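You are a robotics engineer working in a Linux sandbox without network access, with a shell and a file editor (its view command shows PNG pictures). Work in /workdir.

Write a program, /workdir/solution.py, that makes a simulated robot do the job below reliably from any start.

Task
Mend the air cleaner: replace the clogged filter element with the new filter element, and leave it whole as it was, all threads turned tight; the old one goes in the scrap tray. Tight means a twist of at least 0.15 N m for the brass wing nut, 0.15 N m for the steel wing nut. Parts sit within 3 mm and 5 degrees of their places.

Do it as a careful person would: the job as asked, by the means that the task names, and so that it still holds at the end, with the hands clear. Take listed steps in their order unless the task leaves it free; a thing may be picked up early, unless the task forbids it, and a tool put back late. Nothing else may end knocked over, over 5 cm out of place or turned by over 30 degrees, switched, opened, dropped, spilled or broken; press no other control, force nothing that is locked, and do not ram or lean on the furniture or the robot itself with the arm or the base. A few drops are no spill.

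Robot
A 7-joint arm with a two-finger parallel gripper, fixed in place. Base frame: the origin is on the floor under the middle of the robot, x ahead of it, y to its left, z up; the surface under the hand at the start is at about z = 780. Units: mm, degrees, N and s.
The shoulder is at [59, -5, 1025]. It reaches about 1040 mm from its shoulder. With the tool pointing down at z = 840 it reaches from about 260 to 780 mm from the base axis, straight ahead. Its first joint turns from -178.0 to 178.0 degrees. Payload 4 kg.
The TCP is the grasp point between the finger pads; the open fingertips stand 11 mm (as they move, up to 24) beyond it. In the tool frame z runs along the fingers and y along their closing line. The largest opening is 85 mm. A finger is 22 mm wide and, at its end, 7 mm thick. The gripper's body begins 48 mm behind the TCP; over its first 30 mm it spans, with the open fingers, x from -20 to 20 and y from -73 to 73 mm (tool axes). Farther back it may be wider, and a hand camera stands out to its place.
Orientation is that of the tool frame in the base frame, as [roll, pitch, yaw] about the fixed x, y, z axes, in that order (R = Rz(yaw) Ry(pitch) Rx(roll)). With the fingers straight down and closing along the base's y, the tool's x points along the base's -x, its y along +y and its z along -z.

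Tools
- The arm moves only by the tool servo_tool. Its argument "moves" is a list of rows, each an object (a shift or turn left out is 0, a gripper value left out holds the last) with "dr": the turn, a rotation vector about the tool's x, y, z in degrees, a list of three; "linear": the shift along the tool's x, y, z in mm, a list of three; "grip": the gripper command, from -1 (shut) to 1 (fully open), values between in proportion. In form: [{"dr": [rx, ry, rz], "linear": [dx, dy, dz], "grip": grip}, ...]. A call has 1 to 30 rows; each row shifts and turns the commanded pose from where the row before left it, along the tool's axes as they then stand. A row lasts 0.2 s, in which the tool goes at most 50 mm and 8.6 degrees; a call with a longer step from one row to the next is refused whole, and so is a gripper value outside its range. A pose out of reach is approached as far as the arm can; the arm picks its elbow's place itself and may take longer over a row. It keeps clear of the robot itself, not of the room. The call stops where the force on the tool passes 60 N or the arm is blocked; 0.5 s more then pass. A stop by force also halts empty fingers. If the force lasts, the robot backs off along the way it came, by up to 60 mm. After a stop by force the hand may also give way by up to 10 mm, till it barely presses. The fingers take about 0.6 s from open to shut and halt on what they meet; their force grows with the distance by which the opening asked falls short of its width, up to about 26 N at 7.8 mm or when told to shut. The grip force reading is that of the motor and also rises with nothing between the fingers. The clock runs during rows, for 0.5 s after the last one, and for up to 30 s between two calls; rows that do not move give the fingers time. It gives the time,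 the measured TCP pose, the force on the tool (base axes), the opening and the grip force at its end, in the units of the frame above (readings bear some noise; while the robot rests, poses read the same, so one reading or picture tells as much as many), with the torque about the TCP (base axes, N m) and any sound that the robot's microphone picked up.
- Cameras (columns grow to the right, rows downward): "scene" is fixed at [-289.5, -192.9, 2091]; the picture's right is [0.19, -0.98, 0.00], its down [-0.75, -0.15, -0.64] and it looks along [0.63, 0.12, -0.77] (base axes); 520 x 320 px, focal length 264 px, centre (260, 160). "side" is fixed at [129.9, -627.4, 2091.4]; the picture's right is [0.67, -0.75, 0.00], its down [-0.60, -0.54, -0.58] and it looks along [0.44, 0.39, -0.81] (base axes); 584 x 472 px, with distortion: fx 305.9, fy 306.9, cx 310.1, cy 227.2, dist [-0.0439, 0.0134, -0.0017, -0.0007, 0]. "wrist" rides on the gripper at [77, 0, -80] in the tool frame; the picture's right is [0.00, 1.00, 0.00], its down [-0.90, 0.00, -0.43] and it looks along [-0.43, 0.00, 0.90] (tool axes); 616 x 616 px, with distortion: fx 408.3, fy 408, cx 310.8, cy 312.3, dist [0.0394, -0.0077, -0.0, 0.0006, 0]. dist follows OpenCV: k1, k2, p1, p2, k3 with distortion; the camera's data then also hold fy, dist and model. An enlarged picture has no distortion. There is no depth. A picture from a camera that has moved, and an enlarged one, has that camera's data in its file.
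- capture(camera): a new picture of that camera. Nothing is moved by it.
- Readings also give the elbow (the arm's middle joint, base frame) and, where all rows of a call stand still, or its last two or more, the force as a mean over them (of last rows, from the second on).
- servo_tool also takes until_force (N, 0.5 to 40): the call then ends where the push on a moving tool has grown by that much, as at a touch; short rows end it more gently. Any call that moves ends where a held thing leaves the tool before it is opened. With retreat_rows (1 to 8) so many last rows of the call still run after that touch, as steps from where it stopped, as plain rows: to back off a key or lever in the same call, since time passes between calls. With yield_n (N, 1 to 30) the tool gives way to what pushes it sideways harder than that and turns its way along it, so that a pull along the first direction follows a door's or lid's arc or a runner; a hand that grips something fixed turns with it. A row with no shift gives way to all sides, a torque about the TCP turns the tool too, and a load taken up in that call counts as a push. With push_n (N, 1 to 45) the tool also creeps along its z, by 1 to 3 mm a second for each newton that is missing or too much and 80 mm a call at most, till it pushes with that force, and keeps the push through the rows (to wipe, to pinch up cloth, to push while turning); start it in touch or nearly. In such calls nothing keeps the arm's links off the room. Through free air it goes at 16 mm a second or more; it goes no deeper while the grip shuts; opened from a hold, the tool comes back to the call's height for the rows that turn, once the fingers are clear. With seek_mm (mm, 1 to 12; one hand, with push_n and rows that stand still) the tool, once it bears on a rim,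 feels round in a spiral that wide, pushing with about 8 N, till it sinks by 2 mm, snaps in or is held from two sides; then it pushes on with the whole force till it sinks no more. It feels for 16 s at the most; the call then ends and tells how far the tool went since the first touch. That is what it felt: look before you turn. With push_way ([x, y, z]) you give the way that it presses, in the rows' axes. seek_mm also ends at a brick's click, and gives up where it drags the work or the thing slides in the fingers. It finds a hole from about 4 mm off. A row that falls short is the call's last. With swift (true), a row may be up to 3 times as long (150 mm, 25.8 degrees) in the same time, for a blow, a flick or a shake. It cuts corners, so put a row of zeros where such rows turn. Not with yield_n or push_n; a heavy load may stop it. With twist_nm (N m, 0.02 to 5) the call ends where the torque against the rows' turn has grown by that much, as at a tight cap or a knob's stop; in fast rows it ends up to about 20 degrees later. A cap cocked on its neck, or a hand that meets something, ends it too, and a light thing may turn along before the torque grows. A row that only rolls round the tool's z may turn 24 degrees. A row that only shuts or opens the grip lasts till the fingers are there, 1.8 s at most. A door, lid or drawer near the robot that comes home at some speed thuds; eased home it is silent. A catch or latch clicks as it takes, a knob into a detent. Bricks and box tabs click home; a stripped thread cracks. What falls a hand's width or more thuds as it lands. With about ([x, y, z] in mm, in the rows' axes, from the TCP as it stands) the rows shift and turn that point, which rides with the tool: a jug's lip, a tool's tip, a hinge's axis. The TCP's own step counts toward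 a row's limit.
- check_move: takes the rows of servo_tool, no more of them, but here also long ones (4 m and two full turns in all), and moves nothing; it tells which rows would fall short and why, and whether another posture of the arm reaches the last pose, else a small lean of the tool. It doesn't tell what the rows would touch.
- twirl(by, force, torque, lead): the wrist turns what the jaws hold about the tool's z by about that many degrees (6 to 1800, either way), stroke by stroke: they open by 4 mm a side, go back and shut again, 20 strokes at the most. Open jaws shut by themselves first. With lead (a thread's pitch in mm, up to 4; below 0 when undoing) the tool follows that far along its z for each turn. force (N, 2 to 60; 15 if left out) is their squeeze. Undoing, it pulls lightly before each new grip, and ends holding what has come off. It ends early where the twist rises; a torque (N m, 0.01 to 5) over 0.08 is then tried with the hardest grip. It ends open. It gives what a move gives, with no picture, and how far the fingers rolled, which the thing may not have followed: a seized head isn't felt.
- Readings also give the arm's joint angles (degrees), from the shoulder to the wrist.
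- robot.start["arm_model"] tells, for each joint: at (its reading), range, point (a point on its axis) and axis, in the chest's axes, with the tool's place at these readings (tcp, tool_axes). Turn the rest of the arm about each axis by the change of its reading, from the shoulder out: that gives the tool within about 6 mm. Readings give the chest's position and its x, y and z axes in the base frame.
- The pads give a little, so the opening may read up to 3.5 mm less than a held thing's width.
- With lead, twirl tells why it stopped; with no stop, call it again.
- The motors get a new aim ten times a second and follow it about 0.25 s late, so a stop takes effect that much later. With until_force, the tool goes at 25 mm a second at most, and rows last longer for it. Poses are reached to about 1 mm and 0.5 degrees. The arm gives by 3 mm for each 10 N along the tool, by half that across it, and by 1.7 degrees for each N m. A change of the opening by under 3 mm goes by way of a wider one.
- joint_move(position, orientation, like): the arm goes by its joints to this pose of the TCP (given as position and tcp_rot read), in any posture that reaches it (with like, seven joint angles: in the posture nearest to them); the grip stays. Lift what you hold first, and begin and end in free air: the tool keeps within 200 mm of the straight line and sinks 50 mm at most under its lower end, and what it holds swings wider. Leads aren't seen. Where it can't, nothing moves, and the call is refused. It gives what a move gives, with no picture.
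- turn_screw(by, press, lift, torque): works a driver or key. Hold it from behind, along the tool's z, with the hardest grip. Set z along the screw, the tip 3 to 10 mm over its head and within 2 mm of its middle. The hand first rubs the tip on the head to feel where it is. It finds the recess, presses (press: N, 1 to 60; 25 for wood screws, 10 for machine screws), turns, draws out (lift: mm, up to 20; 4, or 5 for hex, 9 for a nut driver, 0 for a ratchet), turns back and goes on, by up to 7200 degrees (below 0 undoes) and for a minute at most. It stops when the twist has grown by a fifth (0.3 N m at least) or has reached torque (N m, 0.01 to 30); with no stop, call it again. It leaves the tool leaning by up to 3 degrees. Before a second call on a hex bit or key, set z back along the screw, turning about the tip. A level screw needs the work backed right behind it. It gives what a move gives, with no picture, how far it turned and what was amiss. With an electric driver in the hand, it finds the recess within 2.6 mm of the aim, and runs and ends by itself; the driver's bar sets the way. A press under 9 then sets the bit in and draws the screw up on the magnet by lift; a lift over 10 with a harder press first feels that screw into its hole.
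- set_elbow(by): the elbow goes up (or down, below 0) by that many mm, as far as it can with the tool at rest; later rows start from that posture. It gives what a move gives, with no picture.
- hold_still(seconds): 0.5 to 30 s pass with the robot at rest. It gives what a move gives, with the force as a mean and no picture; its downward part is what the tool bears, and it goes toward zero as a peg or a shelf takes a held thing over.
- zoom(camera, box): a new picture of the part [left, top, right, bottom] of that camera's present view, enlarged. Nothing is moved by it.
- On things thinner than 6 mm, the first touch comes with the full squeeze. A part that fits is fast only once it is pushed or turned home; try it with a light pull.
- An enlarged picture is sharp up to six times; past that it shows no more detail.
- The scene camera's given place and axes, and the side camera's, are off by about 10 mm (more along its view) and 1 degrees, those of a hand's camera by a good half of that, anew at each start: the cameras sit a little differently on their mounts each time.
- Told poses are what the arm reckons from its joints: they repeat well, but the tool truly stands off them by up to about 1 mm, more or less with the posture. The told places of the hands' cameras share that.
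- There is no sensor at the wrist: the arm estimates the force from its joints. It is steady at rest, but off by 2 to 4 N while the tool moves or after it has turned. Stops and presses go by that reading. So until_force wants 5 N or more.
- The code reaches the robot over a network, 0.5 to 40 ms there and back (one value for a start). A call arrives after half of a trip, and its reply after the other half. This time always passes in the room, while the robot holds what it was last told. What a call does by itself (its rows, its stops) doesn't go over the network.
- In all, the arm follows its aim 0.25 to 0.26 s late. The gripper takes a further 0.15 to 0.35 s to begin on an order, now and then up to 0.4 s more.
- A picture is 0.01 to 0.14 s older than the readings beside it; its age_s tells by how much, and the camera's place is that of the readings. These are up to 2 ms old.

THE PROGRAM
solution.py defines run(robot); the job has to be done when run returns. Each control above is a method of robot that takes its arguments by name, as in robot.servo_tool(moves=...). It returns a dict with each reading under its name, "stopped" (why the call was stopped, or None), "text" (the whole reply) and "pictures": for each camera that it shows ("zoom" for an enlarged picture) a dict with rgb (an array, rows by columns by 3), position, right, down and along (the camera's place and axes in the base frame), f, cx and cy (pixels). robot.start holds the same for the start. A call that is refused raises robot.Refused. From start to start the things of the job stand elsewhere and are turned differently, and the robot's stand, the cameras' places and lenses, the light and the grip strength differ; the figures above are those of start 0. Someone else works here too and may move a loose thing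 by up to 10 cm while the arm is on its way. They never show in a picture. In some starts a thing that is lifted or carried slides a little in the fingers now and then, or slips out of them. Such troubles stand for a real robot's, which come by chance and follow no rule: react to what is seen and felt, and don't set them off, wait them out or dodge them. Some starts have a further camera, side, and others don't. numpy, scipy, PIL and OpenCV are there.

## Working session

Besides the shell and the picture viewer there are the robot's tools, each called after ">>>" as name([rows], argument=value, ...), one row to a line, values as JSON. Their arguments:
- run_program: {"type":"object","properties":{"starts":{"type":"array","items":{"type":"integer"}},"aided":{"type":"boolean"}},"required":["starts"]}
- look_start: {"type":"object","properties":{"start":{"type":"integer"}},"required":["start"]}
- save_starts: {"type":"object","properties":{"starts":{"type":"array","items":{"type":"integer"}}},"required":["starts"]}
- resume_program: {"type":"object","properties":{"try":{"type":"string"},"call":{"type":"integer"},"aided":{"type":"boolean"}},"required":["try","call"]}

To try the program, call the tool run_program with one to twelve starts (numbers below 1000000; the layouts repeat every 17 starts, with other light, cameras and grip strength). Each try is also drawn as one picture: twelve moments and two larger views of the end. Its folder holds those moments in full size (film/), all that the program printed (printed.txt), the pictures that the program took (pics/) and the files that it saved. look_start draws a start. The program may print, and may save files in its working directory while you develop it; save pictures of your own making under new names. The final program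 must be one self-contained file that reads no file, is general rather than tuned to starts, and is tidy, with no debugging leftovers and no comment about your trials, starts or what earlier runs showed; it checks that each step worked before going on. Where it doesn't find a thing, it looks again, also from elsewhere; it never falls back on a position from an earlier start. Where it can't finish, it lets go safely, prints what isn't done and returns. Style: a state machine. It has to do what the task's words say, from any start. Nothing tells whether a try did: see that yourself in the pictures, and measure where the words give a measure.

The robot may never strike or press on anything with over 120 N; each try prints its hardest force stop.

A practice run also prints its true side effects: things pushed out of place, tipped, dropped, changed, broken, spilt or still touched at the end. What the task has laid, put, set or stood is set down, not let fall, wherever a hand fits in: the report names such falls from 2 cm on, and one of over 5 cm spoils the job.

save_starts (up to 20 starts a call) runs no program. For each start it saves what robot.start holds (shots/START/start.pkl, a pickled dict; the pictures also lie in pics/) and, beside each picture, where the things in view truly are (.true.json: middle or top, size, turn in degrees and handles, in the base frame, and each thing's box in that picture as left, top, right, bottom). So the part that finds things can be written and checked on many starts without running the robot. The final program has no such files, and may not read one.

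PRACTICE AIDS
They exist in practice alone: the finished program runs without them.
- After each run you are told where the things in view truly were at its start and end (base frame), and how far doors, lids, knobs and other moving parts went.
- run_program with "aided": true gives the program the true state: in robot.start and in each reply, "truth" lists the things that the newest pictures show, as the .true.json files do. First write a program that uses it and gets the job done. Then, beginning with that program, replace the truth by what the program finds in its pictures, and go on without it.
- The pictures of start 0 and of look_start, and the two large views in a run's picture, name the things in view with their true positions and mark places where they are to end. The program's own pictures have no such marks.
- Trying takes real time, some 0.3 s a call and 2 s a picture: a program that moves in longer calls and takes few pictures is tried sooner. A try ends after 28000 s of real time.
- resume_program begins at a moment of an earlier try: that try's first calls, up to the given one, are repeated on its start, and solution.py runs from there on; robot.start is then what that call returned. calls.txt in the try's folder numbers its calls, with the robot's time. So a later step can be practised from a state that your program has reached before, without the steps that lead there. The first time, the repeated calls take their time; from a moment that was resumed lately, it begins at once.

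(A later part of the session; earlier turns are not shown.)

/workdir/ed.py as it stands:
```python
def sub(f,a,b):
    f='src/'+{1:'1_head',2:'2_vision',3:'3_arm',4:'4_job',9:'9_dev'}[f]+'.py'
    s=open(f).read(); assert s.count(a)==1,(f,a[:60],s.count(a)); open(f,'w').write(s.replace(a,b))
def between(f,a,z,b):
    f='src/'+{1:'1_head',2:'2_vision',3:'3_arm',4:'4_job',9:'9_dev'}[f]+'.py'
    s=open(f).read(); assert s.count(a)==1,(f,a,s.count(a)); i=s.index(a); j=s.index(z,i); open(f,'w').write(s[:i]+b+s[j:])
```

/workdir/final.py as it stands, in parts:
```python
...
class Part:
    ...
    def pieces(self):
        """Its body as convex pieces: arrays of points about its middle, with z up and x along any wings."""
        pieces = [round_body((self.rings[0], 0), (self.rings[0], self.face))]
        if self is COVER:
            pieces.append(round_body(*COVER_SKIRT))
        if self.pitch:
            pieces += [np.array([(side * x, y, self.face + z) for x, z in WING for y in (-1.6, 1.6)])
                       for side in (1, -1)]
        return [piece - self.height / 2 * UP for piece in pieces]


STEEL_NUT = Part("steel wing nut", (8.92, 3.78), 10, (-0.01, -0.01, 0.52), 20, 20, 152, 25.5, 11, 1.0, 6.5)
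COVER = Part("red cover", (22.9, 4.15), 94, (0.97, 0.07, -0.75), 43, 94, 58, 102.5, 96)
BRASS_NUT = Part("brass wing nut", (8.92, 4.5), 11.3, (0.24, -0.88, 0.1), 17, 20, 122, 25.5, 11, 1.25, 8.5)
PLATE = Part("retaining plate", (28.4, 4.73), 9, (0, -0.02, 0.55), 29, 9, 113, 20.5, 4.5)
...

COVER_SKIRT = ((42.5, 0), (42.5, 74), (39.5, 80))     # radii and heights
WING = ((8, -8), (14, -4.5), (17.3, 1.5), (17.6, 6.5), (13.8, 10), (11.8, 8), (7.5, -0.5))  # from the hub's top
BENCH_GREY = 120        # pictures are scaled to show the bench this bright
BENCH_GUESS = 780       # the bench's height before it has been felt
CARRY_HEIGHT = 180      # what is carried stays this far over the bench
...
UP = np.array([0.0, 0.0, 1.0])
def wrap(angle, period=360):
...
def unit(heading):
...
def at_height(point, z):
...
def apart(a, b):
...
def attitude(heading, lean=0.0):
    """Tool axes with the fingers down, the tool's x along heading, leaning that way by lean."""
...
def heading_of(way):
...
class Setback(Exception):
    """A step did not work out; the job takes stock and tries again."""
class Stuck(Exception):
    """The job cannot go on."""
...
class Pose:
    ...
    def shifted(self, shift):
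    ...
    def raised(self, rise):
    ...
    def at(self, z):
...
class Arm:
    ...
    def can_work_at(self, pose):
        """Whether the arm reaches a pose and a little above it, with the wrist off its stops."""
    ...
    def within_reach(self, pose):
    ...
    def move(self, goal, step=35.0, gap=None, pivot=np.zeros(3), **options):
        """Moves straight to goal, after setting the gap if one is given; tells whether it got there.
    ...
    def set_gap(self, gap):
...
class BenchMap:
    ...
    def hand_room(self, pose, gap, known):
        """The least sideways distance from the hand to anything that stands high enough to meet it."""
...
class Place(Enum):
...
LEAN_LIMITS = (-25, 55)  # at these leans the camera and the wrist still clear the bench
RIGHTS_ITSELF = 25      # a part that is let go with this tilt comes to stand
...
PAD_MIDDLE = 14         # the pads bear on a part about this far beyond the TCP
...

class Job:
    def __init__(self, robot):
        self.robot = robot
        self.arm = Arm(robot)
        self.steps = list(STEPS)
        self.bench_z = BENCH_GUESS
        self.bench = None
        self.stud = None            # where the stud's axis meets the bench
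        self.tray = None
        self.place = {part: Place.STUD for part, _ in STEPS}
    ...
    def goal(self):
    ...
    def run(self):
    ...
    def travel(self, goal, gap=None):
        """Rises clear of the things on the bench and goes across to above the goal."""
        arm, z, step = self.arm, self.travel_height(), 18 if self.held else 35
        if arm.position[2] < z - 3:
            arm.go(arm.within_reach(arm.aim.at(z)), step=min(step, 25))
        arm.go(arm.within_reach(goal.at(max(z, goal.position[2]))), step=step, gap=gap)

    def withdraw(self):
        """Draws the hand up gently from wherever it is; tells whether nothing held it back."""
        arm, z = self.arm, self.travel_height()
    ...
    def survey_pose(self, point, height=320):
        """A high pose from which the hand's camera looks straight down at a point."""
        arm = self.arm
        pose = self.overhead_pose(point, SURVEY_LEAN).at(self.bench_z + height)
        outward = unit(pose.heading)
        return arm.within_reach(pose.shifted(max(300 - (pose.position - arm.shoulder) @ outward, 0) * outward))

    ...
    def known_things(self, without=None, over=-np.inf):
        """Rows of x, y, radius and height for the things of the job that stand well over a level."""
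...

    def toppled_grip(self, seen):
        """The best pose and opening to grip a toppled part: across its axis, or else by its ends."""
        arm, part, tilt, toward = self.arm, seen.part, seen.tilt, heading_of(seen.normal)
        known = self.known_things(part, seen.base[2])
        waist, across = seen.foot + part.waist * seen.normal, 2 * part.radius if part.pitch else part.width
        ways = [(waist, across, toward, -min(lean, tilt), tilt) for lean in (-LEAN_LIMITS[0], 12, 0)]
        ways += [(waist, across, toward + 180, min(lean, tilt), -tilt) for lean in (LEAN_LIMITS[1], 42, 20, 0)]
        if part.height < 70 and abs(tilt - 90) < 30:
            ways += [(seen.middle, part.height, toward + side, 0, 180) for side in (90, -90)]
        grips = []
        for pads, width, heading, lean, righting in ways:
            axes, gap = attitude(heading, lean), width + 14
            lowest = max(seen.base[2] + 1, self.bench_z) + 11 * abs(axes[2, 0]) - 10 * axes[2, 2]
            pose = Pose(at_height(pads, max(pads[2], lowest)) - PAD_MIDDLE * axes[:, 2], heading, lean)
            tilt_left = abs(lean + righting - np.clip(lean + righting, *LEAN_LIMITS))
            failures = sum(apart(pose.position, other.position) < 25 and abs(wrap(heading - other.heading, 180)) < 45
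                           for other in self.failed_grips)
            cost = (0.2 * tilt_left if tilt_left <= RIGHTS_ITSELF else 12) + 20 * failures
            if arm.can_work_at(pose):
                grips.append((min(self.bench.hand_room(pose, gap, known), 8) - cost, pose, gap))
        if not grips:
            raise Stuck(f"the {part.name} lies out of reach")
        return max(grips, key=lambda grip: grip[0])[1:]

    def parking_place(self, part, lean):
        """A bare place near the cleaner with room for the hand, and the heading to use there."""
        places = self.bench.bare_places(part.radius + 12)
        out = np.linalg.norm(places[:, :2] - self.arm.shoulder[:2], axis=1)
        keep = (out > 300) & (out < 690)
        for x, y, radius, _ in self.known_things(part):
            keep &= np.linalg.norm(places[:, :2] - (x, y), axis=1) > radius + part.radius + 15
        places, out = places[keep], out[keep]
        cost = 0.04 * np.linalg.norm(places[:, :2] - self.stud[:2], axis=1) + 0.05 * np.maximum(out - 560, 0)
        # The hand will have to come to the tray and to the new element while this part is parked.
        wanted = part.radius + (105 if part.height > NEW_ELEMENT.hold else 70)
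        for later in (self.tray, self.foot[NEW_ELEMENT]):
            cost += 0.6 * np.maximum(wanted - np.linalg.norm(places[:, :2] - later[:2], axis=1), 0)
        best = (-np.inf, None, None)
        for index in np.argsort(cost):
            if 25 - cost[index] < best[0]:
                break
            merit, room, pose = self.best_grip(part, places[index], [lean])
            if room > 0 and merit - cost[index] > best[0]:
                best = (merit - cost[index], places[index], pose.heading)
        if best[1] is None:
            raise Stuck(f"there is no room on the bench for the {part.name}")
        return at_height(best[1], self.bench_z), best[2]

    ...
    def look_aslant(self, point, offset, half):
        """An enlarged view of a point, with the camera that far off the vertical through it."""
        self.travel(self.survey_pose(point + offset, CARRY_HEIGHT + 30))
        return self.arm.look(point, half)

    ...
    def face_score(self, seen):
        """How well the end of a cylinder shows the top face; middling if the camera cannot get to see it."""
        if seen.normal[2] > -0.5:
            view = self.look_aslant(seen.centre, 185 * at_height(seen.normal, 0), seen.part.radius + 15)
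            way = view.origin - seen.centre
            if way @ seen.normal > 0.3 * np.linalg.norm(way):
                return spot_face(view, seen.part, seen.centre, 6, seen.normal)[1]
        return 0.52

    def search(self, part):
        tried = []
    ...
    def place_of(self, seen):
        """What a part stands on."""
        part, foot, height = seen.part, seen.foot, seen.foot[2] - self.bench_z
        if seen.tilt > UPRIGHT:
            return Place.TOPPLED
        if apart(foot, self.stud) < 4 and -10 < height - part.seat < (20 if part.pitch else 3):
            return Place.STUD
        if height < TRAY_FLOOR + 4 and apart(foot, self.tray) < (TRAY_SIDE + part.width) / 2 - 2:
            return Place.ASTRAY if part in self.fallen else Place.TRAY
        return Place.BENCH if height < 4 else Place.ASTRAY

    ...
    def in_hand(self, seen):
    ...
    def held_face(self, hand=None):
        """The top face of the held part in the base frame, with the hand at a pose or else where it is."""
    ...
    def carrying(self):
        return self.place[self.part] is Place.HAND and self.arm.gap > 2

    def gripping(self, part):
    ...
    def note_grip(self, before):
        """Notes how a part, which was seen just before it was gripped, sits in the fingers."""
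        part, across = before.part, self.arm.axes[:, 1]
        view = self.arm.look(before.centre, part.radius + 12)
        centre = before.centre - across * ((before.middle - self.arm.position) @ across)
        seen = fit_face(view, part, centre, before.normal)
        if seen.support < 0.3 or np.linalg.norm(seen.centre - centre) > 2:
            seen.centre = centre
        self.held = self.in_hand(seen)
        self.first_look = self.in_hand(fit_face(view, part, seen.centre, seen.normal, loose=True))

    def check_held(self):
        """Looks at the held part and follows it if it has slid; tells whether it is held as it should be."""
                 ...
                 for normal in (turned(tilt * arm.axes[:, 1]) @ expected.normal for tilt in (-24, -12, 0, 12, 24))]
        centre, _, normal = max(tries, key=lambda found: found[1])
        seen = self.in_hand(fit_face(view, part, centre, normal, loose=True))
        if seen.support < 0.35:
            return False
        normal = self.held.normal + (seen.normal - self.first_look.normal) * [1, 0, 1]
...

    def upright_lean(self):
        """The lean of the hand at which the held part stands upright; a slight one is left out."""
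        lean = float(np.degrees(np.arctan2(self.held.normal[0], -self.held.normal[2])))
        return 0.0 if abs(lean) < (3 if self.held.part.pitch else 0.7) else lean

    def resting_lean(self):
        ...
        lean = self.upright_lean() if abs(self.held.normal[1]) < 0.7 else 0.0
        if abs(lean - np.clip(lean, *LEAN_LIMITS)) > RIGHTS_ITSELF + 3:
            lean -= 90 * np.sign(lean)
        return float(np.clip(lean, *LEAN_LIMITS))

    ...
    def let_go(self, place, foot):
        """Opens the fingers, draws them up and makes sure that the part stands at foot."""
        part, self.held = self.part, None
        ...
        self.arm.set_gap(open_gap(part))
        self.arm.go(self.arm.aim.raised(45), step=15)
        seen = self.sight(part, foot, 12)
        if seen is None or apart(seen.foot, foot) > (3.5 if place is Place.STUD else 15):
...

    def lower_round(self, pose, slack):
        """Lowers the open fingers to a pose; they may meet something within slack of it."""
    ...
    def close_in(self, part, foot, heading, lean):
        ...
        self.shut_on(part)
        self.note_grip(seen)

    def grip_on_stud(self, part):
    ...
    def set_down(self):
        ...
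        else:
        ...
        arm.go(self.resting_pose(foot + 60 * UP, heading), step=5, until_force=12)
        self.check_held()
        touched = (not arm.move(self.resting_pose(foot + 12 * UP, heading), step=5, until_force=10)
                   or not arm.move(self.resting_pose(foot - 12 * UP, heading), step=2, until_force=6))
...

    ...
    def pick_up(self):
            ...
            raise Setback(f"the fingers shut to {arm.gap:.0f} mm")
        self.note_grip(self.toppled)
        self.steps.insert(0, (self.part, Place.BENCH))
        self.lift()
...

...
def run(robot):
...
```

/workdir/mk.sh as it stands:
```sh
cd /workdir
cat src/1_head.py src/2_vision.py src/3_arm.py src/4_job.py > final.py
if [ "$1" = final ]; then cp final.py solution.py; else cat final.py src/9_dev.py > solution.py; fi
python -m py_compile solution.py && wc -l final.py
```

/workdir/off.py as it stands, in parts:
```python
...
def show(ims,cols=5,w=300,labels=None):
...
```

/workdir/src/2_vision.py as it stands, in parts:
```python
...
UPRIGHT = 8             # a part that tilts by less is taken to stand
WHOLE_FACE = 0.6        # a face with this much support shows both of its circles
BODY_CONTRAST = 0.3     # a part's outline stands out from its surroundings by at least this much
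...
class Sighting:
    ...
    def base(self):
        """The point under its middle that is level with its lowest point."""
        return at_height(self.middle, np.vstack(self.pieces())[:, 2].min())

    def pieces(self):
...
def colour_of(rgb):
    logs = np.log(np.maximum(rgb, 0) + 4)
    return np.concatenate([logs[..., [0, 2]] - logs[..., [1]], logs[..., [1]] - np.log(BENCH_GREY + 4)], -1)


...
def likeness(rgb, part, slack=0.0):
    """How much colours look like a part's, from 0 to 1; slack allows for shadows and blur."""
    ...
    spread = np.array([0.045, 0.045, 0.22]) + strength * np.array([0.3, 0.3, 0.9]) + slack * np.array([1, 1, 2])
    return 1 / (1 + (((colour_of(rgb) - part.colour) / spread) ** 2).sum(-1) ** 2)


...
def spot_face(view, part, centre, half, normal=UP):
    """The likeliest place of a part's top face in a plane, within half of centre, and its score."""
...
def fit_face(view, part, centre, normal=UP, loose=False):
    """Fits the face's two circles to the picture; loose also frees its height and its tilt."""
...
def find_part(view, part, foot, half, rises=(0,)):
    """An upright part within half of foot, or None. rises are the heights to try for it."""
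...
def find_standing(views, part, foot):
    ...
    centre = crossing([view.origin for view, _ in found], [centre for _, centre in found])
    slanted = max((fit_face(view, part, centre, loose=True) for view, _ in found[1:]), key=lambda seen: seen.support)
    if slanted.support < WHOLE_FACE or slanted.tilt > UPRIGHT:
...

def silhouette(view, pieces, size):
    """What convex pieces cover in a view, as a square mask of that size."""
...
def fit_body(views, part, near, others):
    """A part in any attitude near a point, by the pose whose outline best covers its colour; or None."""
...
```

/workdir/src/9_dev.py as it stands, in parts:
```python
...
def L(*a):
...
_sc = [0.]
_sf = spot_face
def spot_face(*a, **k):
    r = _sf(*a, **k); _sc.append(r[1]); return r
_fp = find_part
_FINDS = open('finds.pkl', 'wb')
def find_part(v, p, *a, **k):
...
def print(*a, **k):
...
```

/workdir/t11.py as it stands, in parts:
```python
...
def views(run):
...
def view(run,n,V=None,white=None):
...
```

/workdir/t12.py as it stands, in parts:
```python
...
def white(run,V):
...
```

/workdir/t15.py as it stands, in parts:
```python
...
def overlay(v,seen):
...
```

View /workdir/runs/024_start5/film.png

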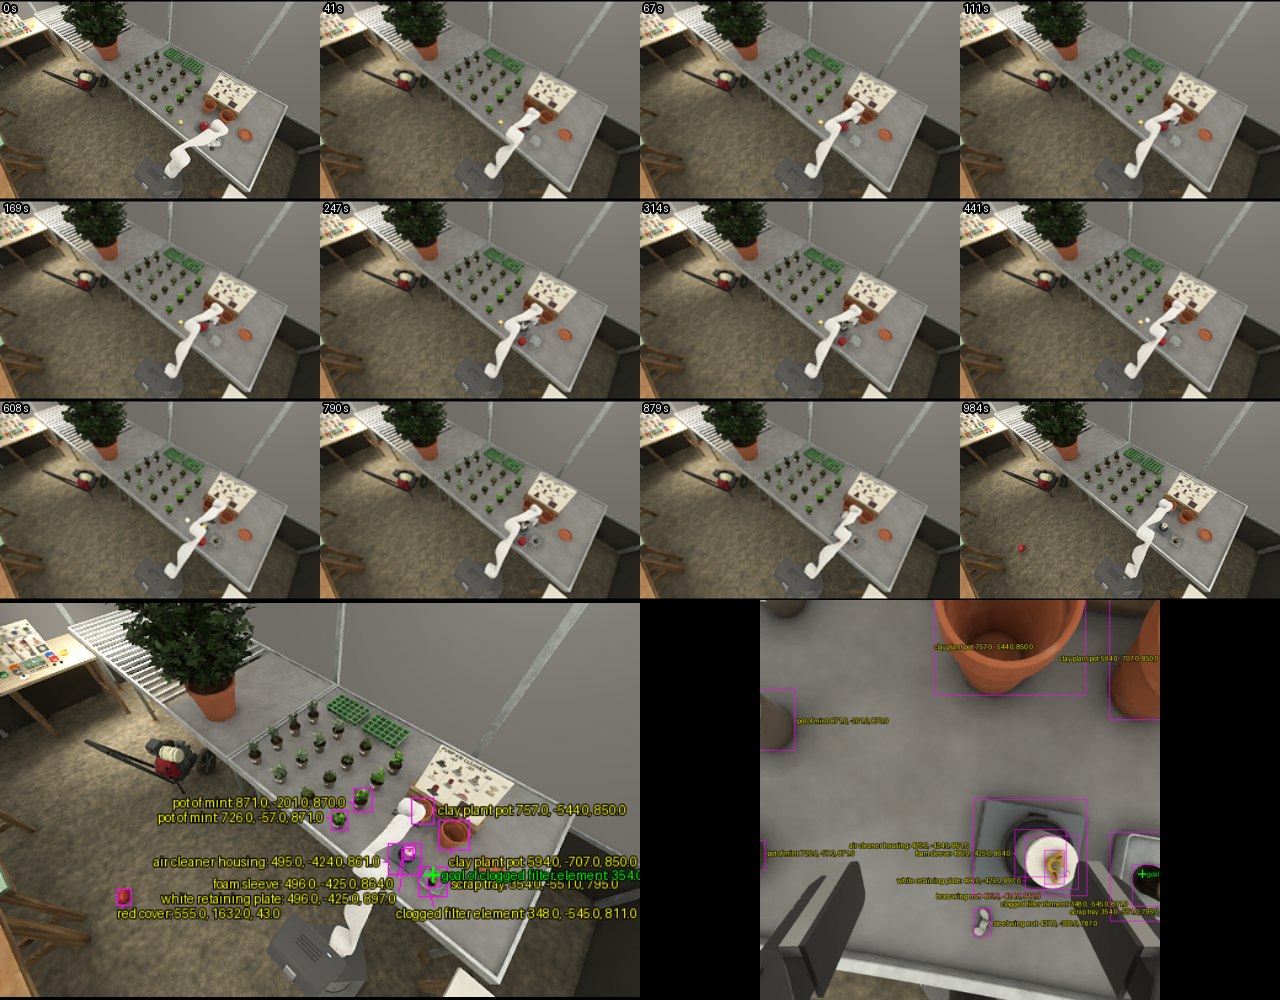

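```bash
cd /workdir && cat > e1.py <<'E'
from ed import *
# wings scale with the nut's radius
sub(1,'''            pieces += [np.array([(side * x, y, self.face + z) for x, z in WING for y in (-1.6, 1.6)])
                       for side in (1, -1)]
''','''            wing = np.array([(8 + share * (self.radius - 7.5), y, self.face + z) for share, z in WING for y in (-2, 2)])
            pieces += [wing, wing * (-1, 1, 1)]
''')
between(1,"WING = (","BENCH_GREY",'''WING = ((0, -8), (0.62, -4.5), (0.97, 1.5), (1, 6.5), (0.6, 10), (0.4, 8), (0, 0))    # share of its span, height
''')
sub(1,"COVER_SKIRT = ((42.5, 0), (42.5, 74), (39.5, 80))     # radii and heights\n","COVER_SKIRT = ((42.5, 0), (42.5, 74), (39.5, 80))     # radii and heights\nCOVER_WALL = 3\n")
sub(1,"25.5, 11, 1.0,","25.5, 9, 1.0,"); sub(1,"25.5, 11, 1.25","25.5, 9, 1.25"); sub(1,"102.5, 96)","102.5, 90)")
sub(2,'''        """The point under its middle that is level with its lowest point."""
        return at_height(self.middle, np.vstack(self.pieces())[:, 2].min())
''','''        """Where it would rest, on its foot or on its side, level with its lowest point."""
        return at_height(self.foot if self.tilt < 45 else self.middle, np.vstack(self.pieces())[:, 2].min())
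''')
sub(2,'''    return 1 / (1 + (((colour_of(rgb) - part.colour) / spread) ** 2).sum(-1) ** 2)
''','''    colour = np.clip(colour_of(rgb), (-np.inf, -np.inf, -1.4), (1.1, np.inf, np.inf))
    return 1 / (1 + (((colour - part.colour) / spread) ** 2).sum(-1) ** 2)
''')
sub(2,"WHOLE_FACE = 0.6        # a face with this much support shows both of its circles","WHOLE_FACE = 0.58       # a face with this score shows both of its circles")
between(2,"    slanted = max((fit_face","def silhouette",'''    scores = [spot_face(view, part, centre, 1.5)[1] for view, _ in found]
    tilts = [fit_face(view, part, centre, loose=True).tilt for view, _ in found[1:]]
    if np.mean(sorted(scores)[-2:]) < WHOLE_FACE or min(tilts) > UPRIGHT:
        return None
    return find_part(found[0][0], part, centre - part.face * UP, 2)


''')
sub(4,'''        self.travel(self.survey_pose(point + offset, CARRY_HEIGHT + 30))
''','''        self.travel(self.survey_pose(point + offset, point[2] - self.bench_z + 190))
''')
sub(4,'''        return 0.52

''','''        return WHOLE_FACE

''')
sub(4,'''        if seen.tilt > UPRIGHT:
            return Place.TOPPLED
''','''        if seen.tilt > (RIGHTS_ITSELF if part.pitch else UPRIGHT):
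            return Place.TOPPLED
''')
sub(4,'''        arm.go(arm.within_reach(goal.at(max(z, goal.position[2]))), step=step, gap=gap)
''','''        arm.go(arm.within_reach(goal.at(max(z, goal.position[2]))), step=step, gap=gap)
        if self.held and not self.carrying():
            raise Setback("it has left the hand")
''')
sub(4,"self.arm.gap > 2\n","self.arm.gap > COVER_WALL / 2\n")
between(4,"    def toppled_grip(self","    def parking_place",'''    def toppled_grip(self, seen):
        """The best pose in which to grip a toppled part, and the part's width between the pads."""
        known, floor = self.known_things(seen.part, seen.base[2]), max(seen.base[2] - 3, self.bench_z)
        grips = []
        for pads, width, heading, lean in ways_to_grip(seen):
            axes = attitude(heading, lean)
            lowest = floor + 11 * abs(axes[2, 0]) - 8 * axes[2, 2]
            pose = Pose(at_height(pads, max(pads[2], lowest)) - PAD_MIDDLE * axes[:, 2], heading, lean)
            tilt_left = tilt_after_righting(seen.normal @ axes)
            failures = sum(apart(pose.position, other.position) < 25 and abs(wrap(heading - other.heading, 180)) < 45
                           for other in self.failed_grips)
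            cost = (0.2 * tilt_left if tilt_left <= RIGHTS_ITSELF else 12) + 15 * failures
            if self.arm.can_work_at(pose):
                grips.append((min(self.bench.hand_room(pose, width + 16, known), 8) - cost, pose, width))
        if not grips:
            raise Stuck(f"the {seen.part.name} lies out of reach")
        return max(grips, key=lambda grip: grip[0])[1:]

''')
sub(4,'''class Job:
''','''def ways_to_grip(seen):
    """Where the pads can take a toppled part: their middle, its width there, the heading and the lean."""
    part, tilt, toward = seen.part, seen.tilt, heading_of(seen.normal)
    if part is COVER and tilt > 120:
        for heading in toward + np.arange(0, 360, 45 if tilt > 170 else 360):
            for side in (90, -90):
                wall = seen.foot + 14 * seen.normal + (COVER.radius - COVER_WALL) * unit(heading + side)
                yield wall, COVER_WALL, heading, max(180 + LEAN_LIMITS[0] - tilt, LEAN_LIMITS[0])
        return
    waist = seen.foot + part.waist * seen.normal
    width = np.ptp(np.vstack(seen.pieces()) @ unit(toward + 90)) if part.pitch else part.width
    for lean in (14, 0) if part.pitch else (-LEAN_LIMITS[0], 14, 0):
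        yield waist, width, toward, -min(lean, tilt)
    for lean in (0,) if part.pitch else (LEAN_LIMITS[1], 44, 20, 0):
        yield waist, width, toward + 180, min(lean, tilt)
    if part.height < 70 and abs(tilt - 90) < 30:
        for side in (90, -90):
            yield seen.middle, part.height, toward + side, 0


def righting_lean(normal):
    """The lean of the hand that brings a normal, given in the tool frame, nearest to upright."""
    return float(np.degrees(np.arctan2(normal[0], -normal[2])))


def tilt_after_righting(normal):
    """The least tilt to which the hand can bring such a normal when it is low over the bench."""
    upward = (attitude(0, np.clip(righting_lean(normal), *LEAN_LIMITS)) @ normal)[2]
    return float(np.degrees(np.arccos(np.clip(upward, -1, 1))))


class Job:
''')
sub(4,"        lean = float(np.degrees(np.arctan2(self.held.normal[0], -self.held.normal[2])))\n","        lean = righting_lean(self.held.normal)\n")
sub(4,'''        if abs(lean - np.clip(lean, *LEAN_LIMITS)) > RIGHTS_ITSELF + 3:
''','''        if tilt_after_righting(self.held.normal) > RIGHTS_ITSELF + 3:
''')
sub(4,'''        centre = before.centre - across * ((before.middle - self.arm.position) @ across)
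''','''        centre = before.centre - across * np.clip((before.middle - self.arm.position) @ across, -4, 4)
''')
sub(4,'''        centre, _, normal = max(tries, key=lambda found: found[1])
        seen = self.in_hand(fit_face(view, part, centre, normal, loose=True))
        if seen.support < 0.35:
''','''        centre, score, normal = max(tries, key=lambda found: found[1])
        seen = self.in_hand(fit_face(view, part, centre, normal, loose=True))
        if score < 0.3 or seen.support < 0.35:
''')
sub(4,'''        self.check_held()
        touched''','''        if self.held_face().tilt < 45:
            self.check_held()
        touched''')
sub(4,'''        """Opens the fingers, draws them up and makes sure''','''        """Opens the fingers, draws them back and makes sure''')
sub(4,"        self.arm.go(self.arm.aim.raised(45), step=15)\n","        self.arm.go(self.arm.aim.shifted(-45 * self.arm.aim.axes[:, 2]), step=15)\n")
between(4,"        arm = self.arm\n        pose, gap = self.toppled_grip","        self.note_grip(self.toppled)",'''        arm, seen = self.arm, self.toppled
        pose, width = self.toppled_grip(seen)
        self.failed_grips.append(pose)
        # The fingers come down clear of the cover's shoulder, and then close up to it.
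        clear = 9 * seen.normal if seen.part is COVER and width == COVER.width else np.zeros(3)
        self.travel(pose.shifted(clear), gap=max(width + 16, 30))
        self.lower_round(pose.shifted(clear), 9)
        if clear.any():
            arm.move(arm.aim.shifted(-clear), step=3, until_force=8)
        arm.set_gap(0)
        if arm.gap < max(width - 7, width / 2):
            raise Setback(f"the fingers shut to {arm.gap:.0f} mm")
''')
sub(4,"        self.note_grip(self.toppled)\n","        self.note_grip(seen)\n")
sub(9,"def spot_face(*a, **k):\n    r = _sf(*a, **k); _sc.append(r[1]); return r","def spot_face(*a, **k):\n    r = _sf(*a, **k); _sc.append(r[1])\n    if a[3] == 1.5: L('    score', round(r[1], 2))\n    return r")
E
python e1.py; sh mk.sh; cat > t17.py <<'E'
from t15 import *
ims=[]
def go(run,ns,p,near):
    V=views(run); w=V[ns[0]][3] if run[:3]!='023' else white(run,V); vs=[view(run,n,V,w) for n in ns]
    r=fit_body(vs,p,np.array(near,float),[])
    print(p.name,r and (r.middle,round(r.tilt),round(heading_of(r.normal)),round(r.base[2],1),round(r.support,2)))
    ims.extend([likeness(cv2.GaussianBlur(vs[0].rgb,(0,0),1),p)[...,None].repeat(3,2)*255]+[overlay(v,r) for v in vs])
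go('024_start2',(28,29,30),STEEL_NUT,(420,-200,790)); ims[-4:]=[i[200:500,150:450] for i in ims[-4:]]
go('024_start2',(166,167,168),STEEL_NUT,(420,-210,790)); ims[-4:]=[i[200:550,200:550] for i in ims[-4:]]
go('023_start9',(43,45,47),COVER,(523,-82,827))
show(ims,4,250)
E
python t17.py; grep -n "== LOCATE" runs/024_start1/log.txt runs/024_start2/log.txt runs/024_start7/log.txt | cut -c1-90 | head -8; sed -n 1,3p runs/024_start1/calls.txt | cut -c1-100
```

```text
1647 final.py
steel wing nut (array([ 418.75, -200.64,  788.39]), 83, -149, np.float64(778.4), 0.41)
steel wing nut (array([ 421.67, -211.69,  789.5 ]), 85, -178, np.float64(779.9), 0.56)
red cover (array([522.05, -79.1 , 851.19]), 4, -15, np.float64(801.3), 0.56)
runs/024_start1/log.txt:189:== LOCATE 04:39:03 red cover call 104 bench 779.9 stud [ 459.8
runs/024_start2/log.txt:150:== LOCATE 04:38:34 steel wing nut call 86 bench 780.0 stud [ 5
runs/024_start2/log.txt:207:== LOCATE 04:39:16 steel wing nut call 114 bench 780.0 stud [ 
runs/024_start2/log.txt:237:== LOCATE 04:39:34 steel wing nut call 128 bench 780.0 stud [ 
runs/024_start2/log.txt:285:== LOCATE 04:39:58 red cover call 148 bench 780.0 stud [ 565.8
runs/024_start2/log.txt:338:== LOCATE 04:40:34 red cover call 172 bench 780.0 stud [ 565.8
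runs/024_start2/log.txt:377:== LOCATE 04:40:55 red cover call 188 bench 780.0 stud [ 565.8
runs/024_start2/log.txt:407:== LOCATE 04:41:16 red cover call 202 bench 780.0 stud [ 565.8
1 8.4 s joint_move
2 8.4 s capture
3 8.6 s zoom
```

View /workdir/v/m.png

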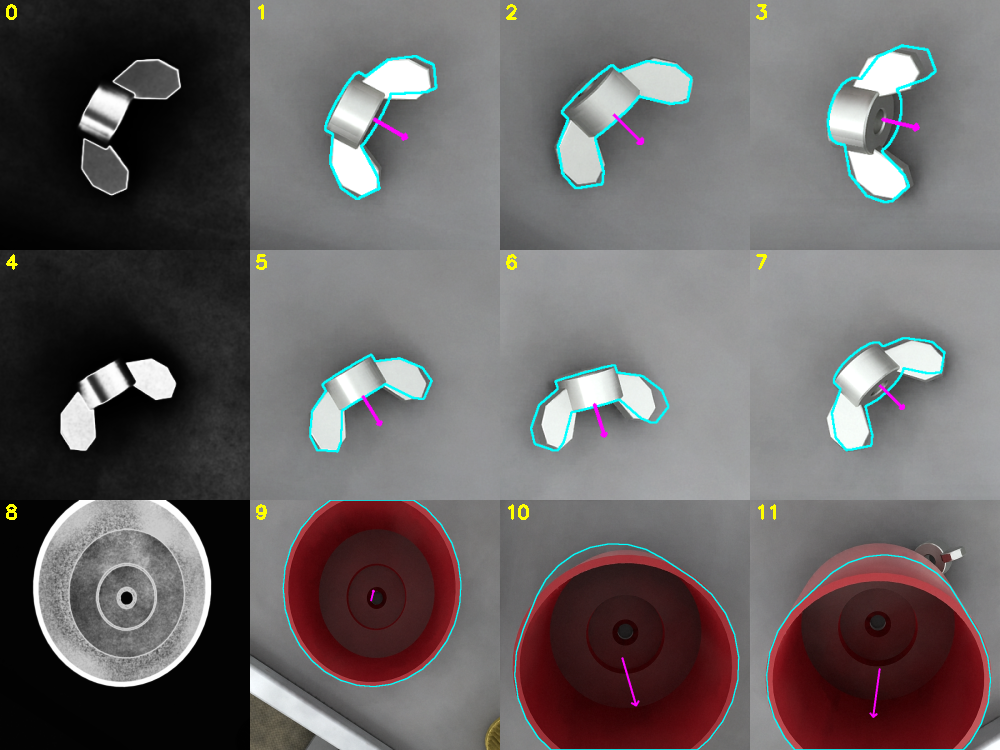

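```bash
cd /workdir && cat mk.sh && wc -l src/* && cat src/1_head.py
```

```text
cd /workdir
cat src/1_head.py src/2_vision.py src/3_arm.py src/4_job.py > final.py
if [ "$1" = final ]; then cp final.py solution.py; else cat final.py src/9_dev.py > solution.py; fi
python -m py_compile solution.py && wc -l final.py
  120 src/1_head.py
  374 src/2_vision.py
  280 src/3_arm.py
  873 src/4_job.py
  149 src/9_dev.py
 1796 total
"""Mends the air cleaner: strips it, swaps the filter element and builds it up again.

Units are mm, degrees, N and N m. The place of a thing is the middle of its foot.
"""
from collections import Counter
from contextlib import suppress
from dataclasses import dataclass, replace
from enum import Enum, auto

import cv2
import numpy as np
from scipy import ndimage
from scipy.optimize import least_squares, minimize
from scipy.spatial.transform import Rotation


# ---------------------------------------------------------------- the parts

@dataclass(frozen=True)
class Part:
    name: str
    rings: tuple        # radii of the outer and inner edge of its top face
    face: float         # height of that face over its foot
    colour: tuple       # log(red / green), log(blue / green), log(brightness / the bench's)
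    radius: float = 0   # overall radius
    height: float = 0   # overall height
    seat: float = 0     # height of its foot over the bench when it is fitted
    hold: float = 0     # height of the TCP over its foot when it is gripped
    waist: float = 0    # how far from its foot the pads grip it when it has toppled
    pitch: float = 0    # thread pitch of a nut
    thread: float = 0   # how far a nut rises until it is off its thread

    @property
    def width(self):
        return 2 * self.rings[0]

    @property
    def thread_angle(self):
        return 360 * self.thread / self.pitch

    @property
    def plain(self):
        """Whether its outline is a mere cylinder, alike from both ends."""
        return self.radius < self.rings[0] + 1

    def pieces(self):
        """Its body as convex pieces: arrays of points about its middle, with z up and x along any wings."""
        pieces = [round_body((self.rings[0], 0), (self.rings[0], self.face))]
        if self is COVER:
            pieces.append(round_body(*COVER_SKIRT))
        if self.pitch:
            wing = np.array([(8 + share * (self.radius - 7.5), y, self.face + z) for share, z in WING for y in (-2, 2)])
            pieces += [wing, wing * (-1, 1, 1)]
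        return [piece - self.height / 2 * UP for piece in pieces]


STEEL_NUT = Part("steel wing nut", (8.92, 3.78), 10, (-0.01, -0.01, 0.52), 20, 20, 152, 25.5, 9, 1.0, 6.5)
COVER = Part("red cover", (22.9, 4.15), 94, (0.97, 0.07, -0.75), 43, 94, 58, 102.5, 90)
BRASS_NUT = Part("brass wing nut", (8.92, 4.5), 11.3, (0.24, -0.88, 0.1), 17, 20, 122, 25.5, 9, 1.25, 8.5)
PLATE = Part("retaining plate", (28.4, 4.73), 9, (0, -0.02, 0.55), 29, 9, 113, 20.5, 4.5)
SLEEVE = Part("foam sleeve", (29.05, 24.55), 52, (-0.04, -0.02, 0.27), 29, 52, 58, 59, 35)
OLD_ELEMENT = Part("clogged filter element", (22.9, 4.73), 55, (0.18, -0.3, -0.65), 23, 55, 58, 61, 38)
NEW_ELEMENT = Part("new filter element", (22.9, 4.73), 55, (0.08, -0.58, 0.35), 23, 55, 58, 61, 38)
DISH = Part("dish of the housing", (47.8, 44.3), 66, (0, 0, -0.6), 48)
STUD = Part("stud", (3.0, 2.02), 163, (0, -0.03, 0.05), 3)

COVER_SKIRT = ((42.5, 0), (42.5, 74), (39.5, 80))     # radii and heights
COVER_WALL = 3
WING = ((0, -8), (0.62, -4.5), (0.97, 1.5), (1, 6.5), (0.6, 10), (0.4, 8), (0, 0))    # share of its span, height
BENCH_GREY = 120        # pictures are scaled to show the bench this bright
BENCH_GUESS = 780       # the bench's height before it has been felt
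CARRY_HEIGHT = 180      # what is carried stays this far over the bench
HOUSING = ((96, 28), (60, 66), (3, 163))    # radius and height of its base, its dish and its stud
TRAY_SIDE, TRAY_HEIGHT, TRAY_FLOOR = 115, 30, 4
TIP_LENGTH = 23.9       # nearly shut fingertips stand this far beyond the TCP
UP = np.array([0.0, 0.0, 1.0])


def wrap(angle, period=360):
    return (angle + period / 2) % period - period / 2


def unit(heading):
    return np.array([np.cos(np.radians(heading)), np.sin(np.radians(heading)), 0.0])


def at_height(point, z):
    return np.array([point[0], point[1], z], float)


def apart(a, b):
    return float(np.hypot(a[0] - b[0], a[1] - b[1]))


def turned(rotation_vector):
    return Rotation.from_rotvec(rotation_vector, degrees=True).as_matrix()


def attitude(heading, lean=0.0):
    """Tool axes with the fingers down, the tool's x along heading, leaning that way by lean."""
    return turned(heading * UP) @ np.diag([1.0, -1.0, -1.0]) @ turned([0, lean, 0])


def round_body(*profile):
    """Points on upright circles, each given by its radius and height."""
    circle = np.array([unit(angle) for angle in range(0, 360, 12)])
    return np.vstack([radius * circle + z * UP for radius, z in profile])


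def heading_of(way):
    return float(np.degrees(np.arctan2(way[1], way[0])))


def frame_of(normal, heading=0.0):
    """Three axes, as rows: the first as near to heading as it can be, the last along normal."""
    second = np.cross(normal, unit(heading) if abs(normal @ unit(heading)) < 0.9 else UP)
    second = second / np.linalg.norm(second)
    return np.array([np.cross(second, normal), second, normal])
```

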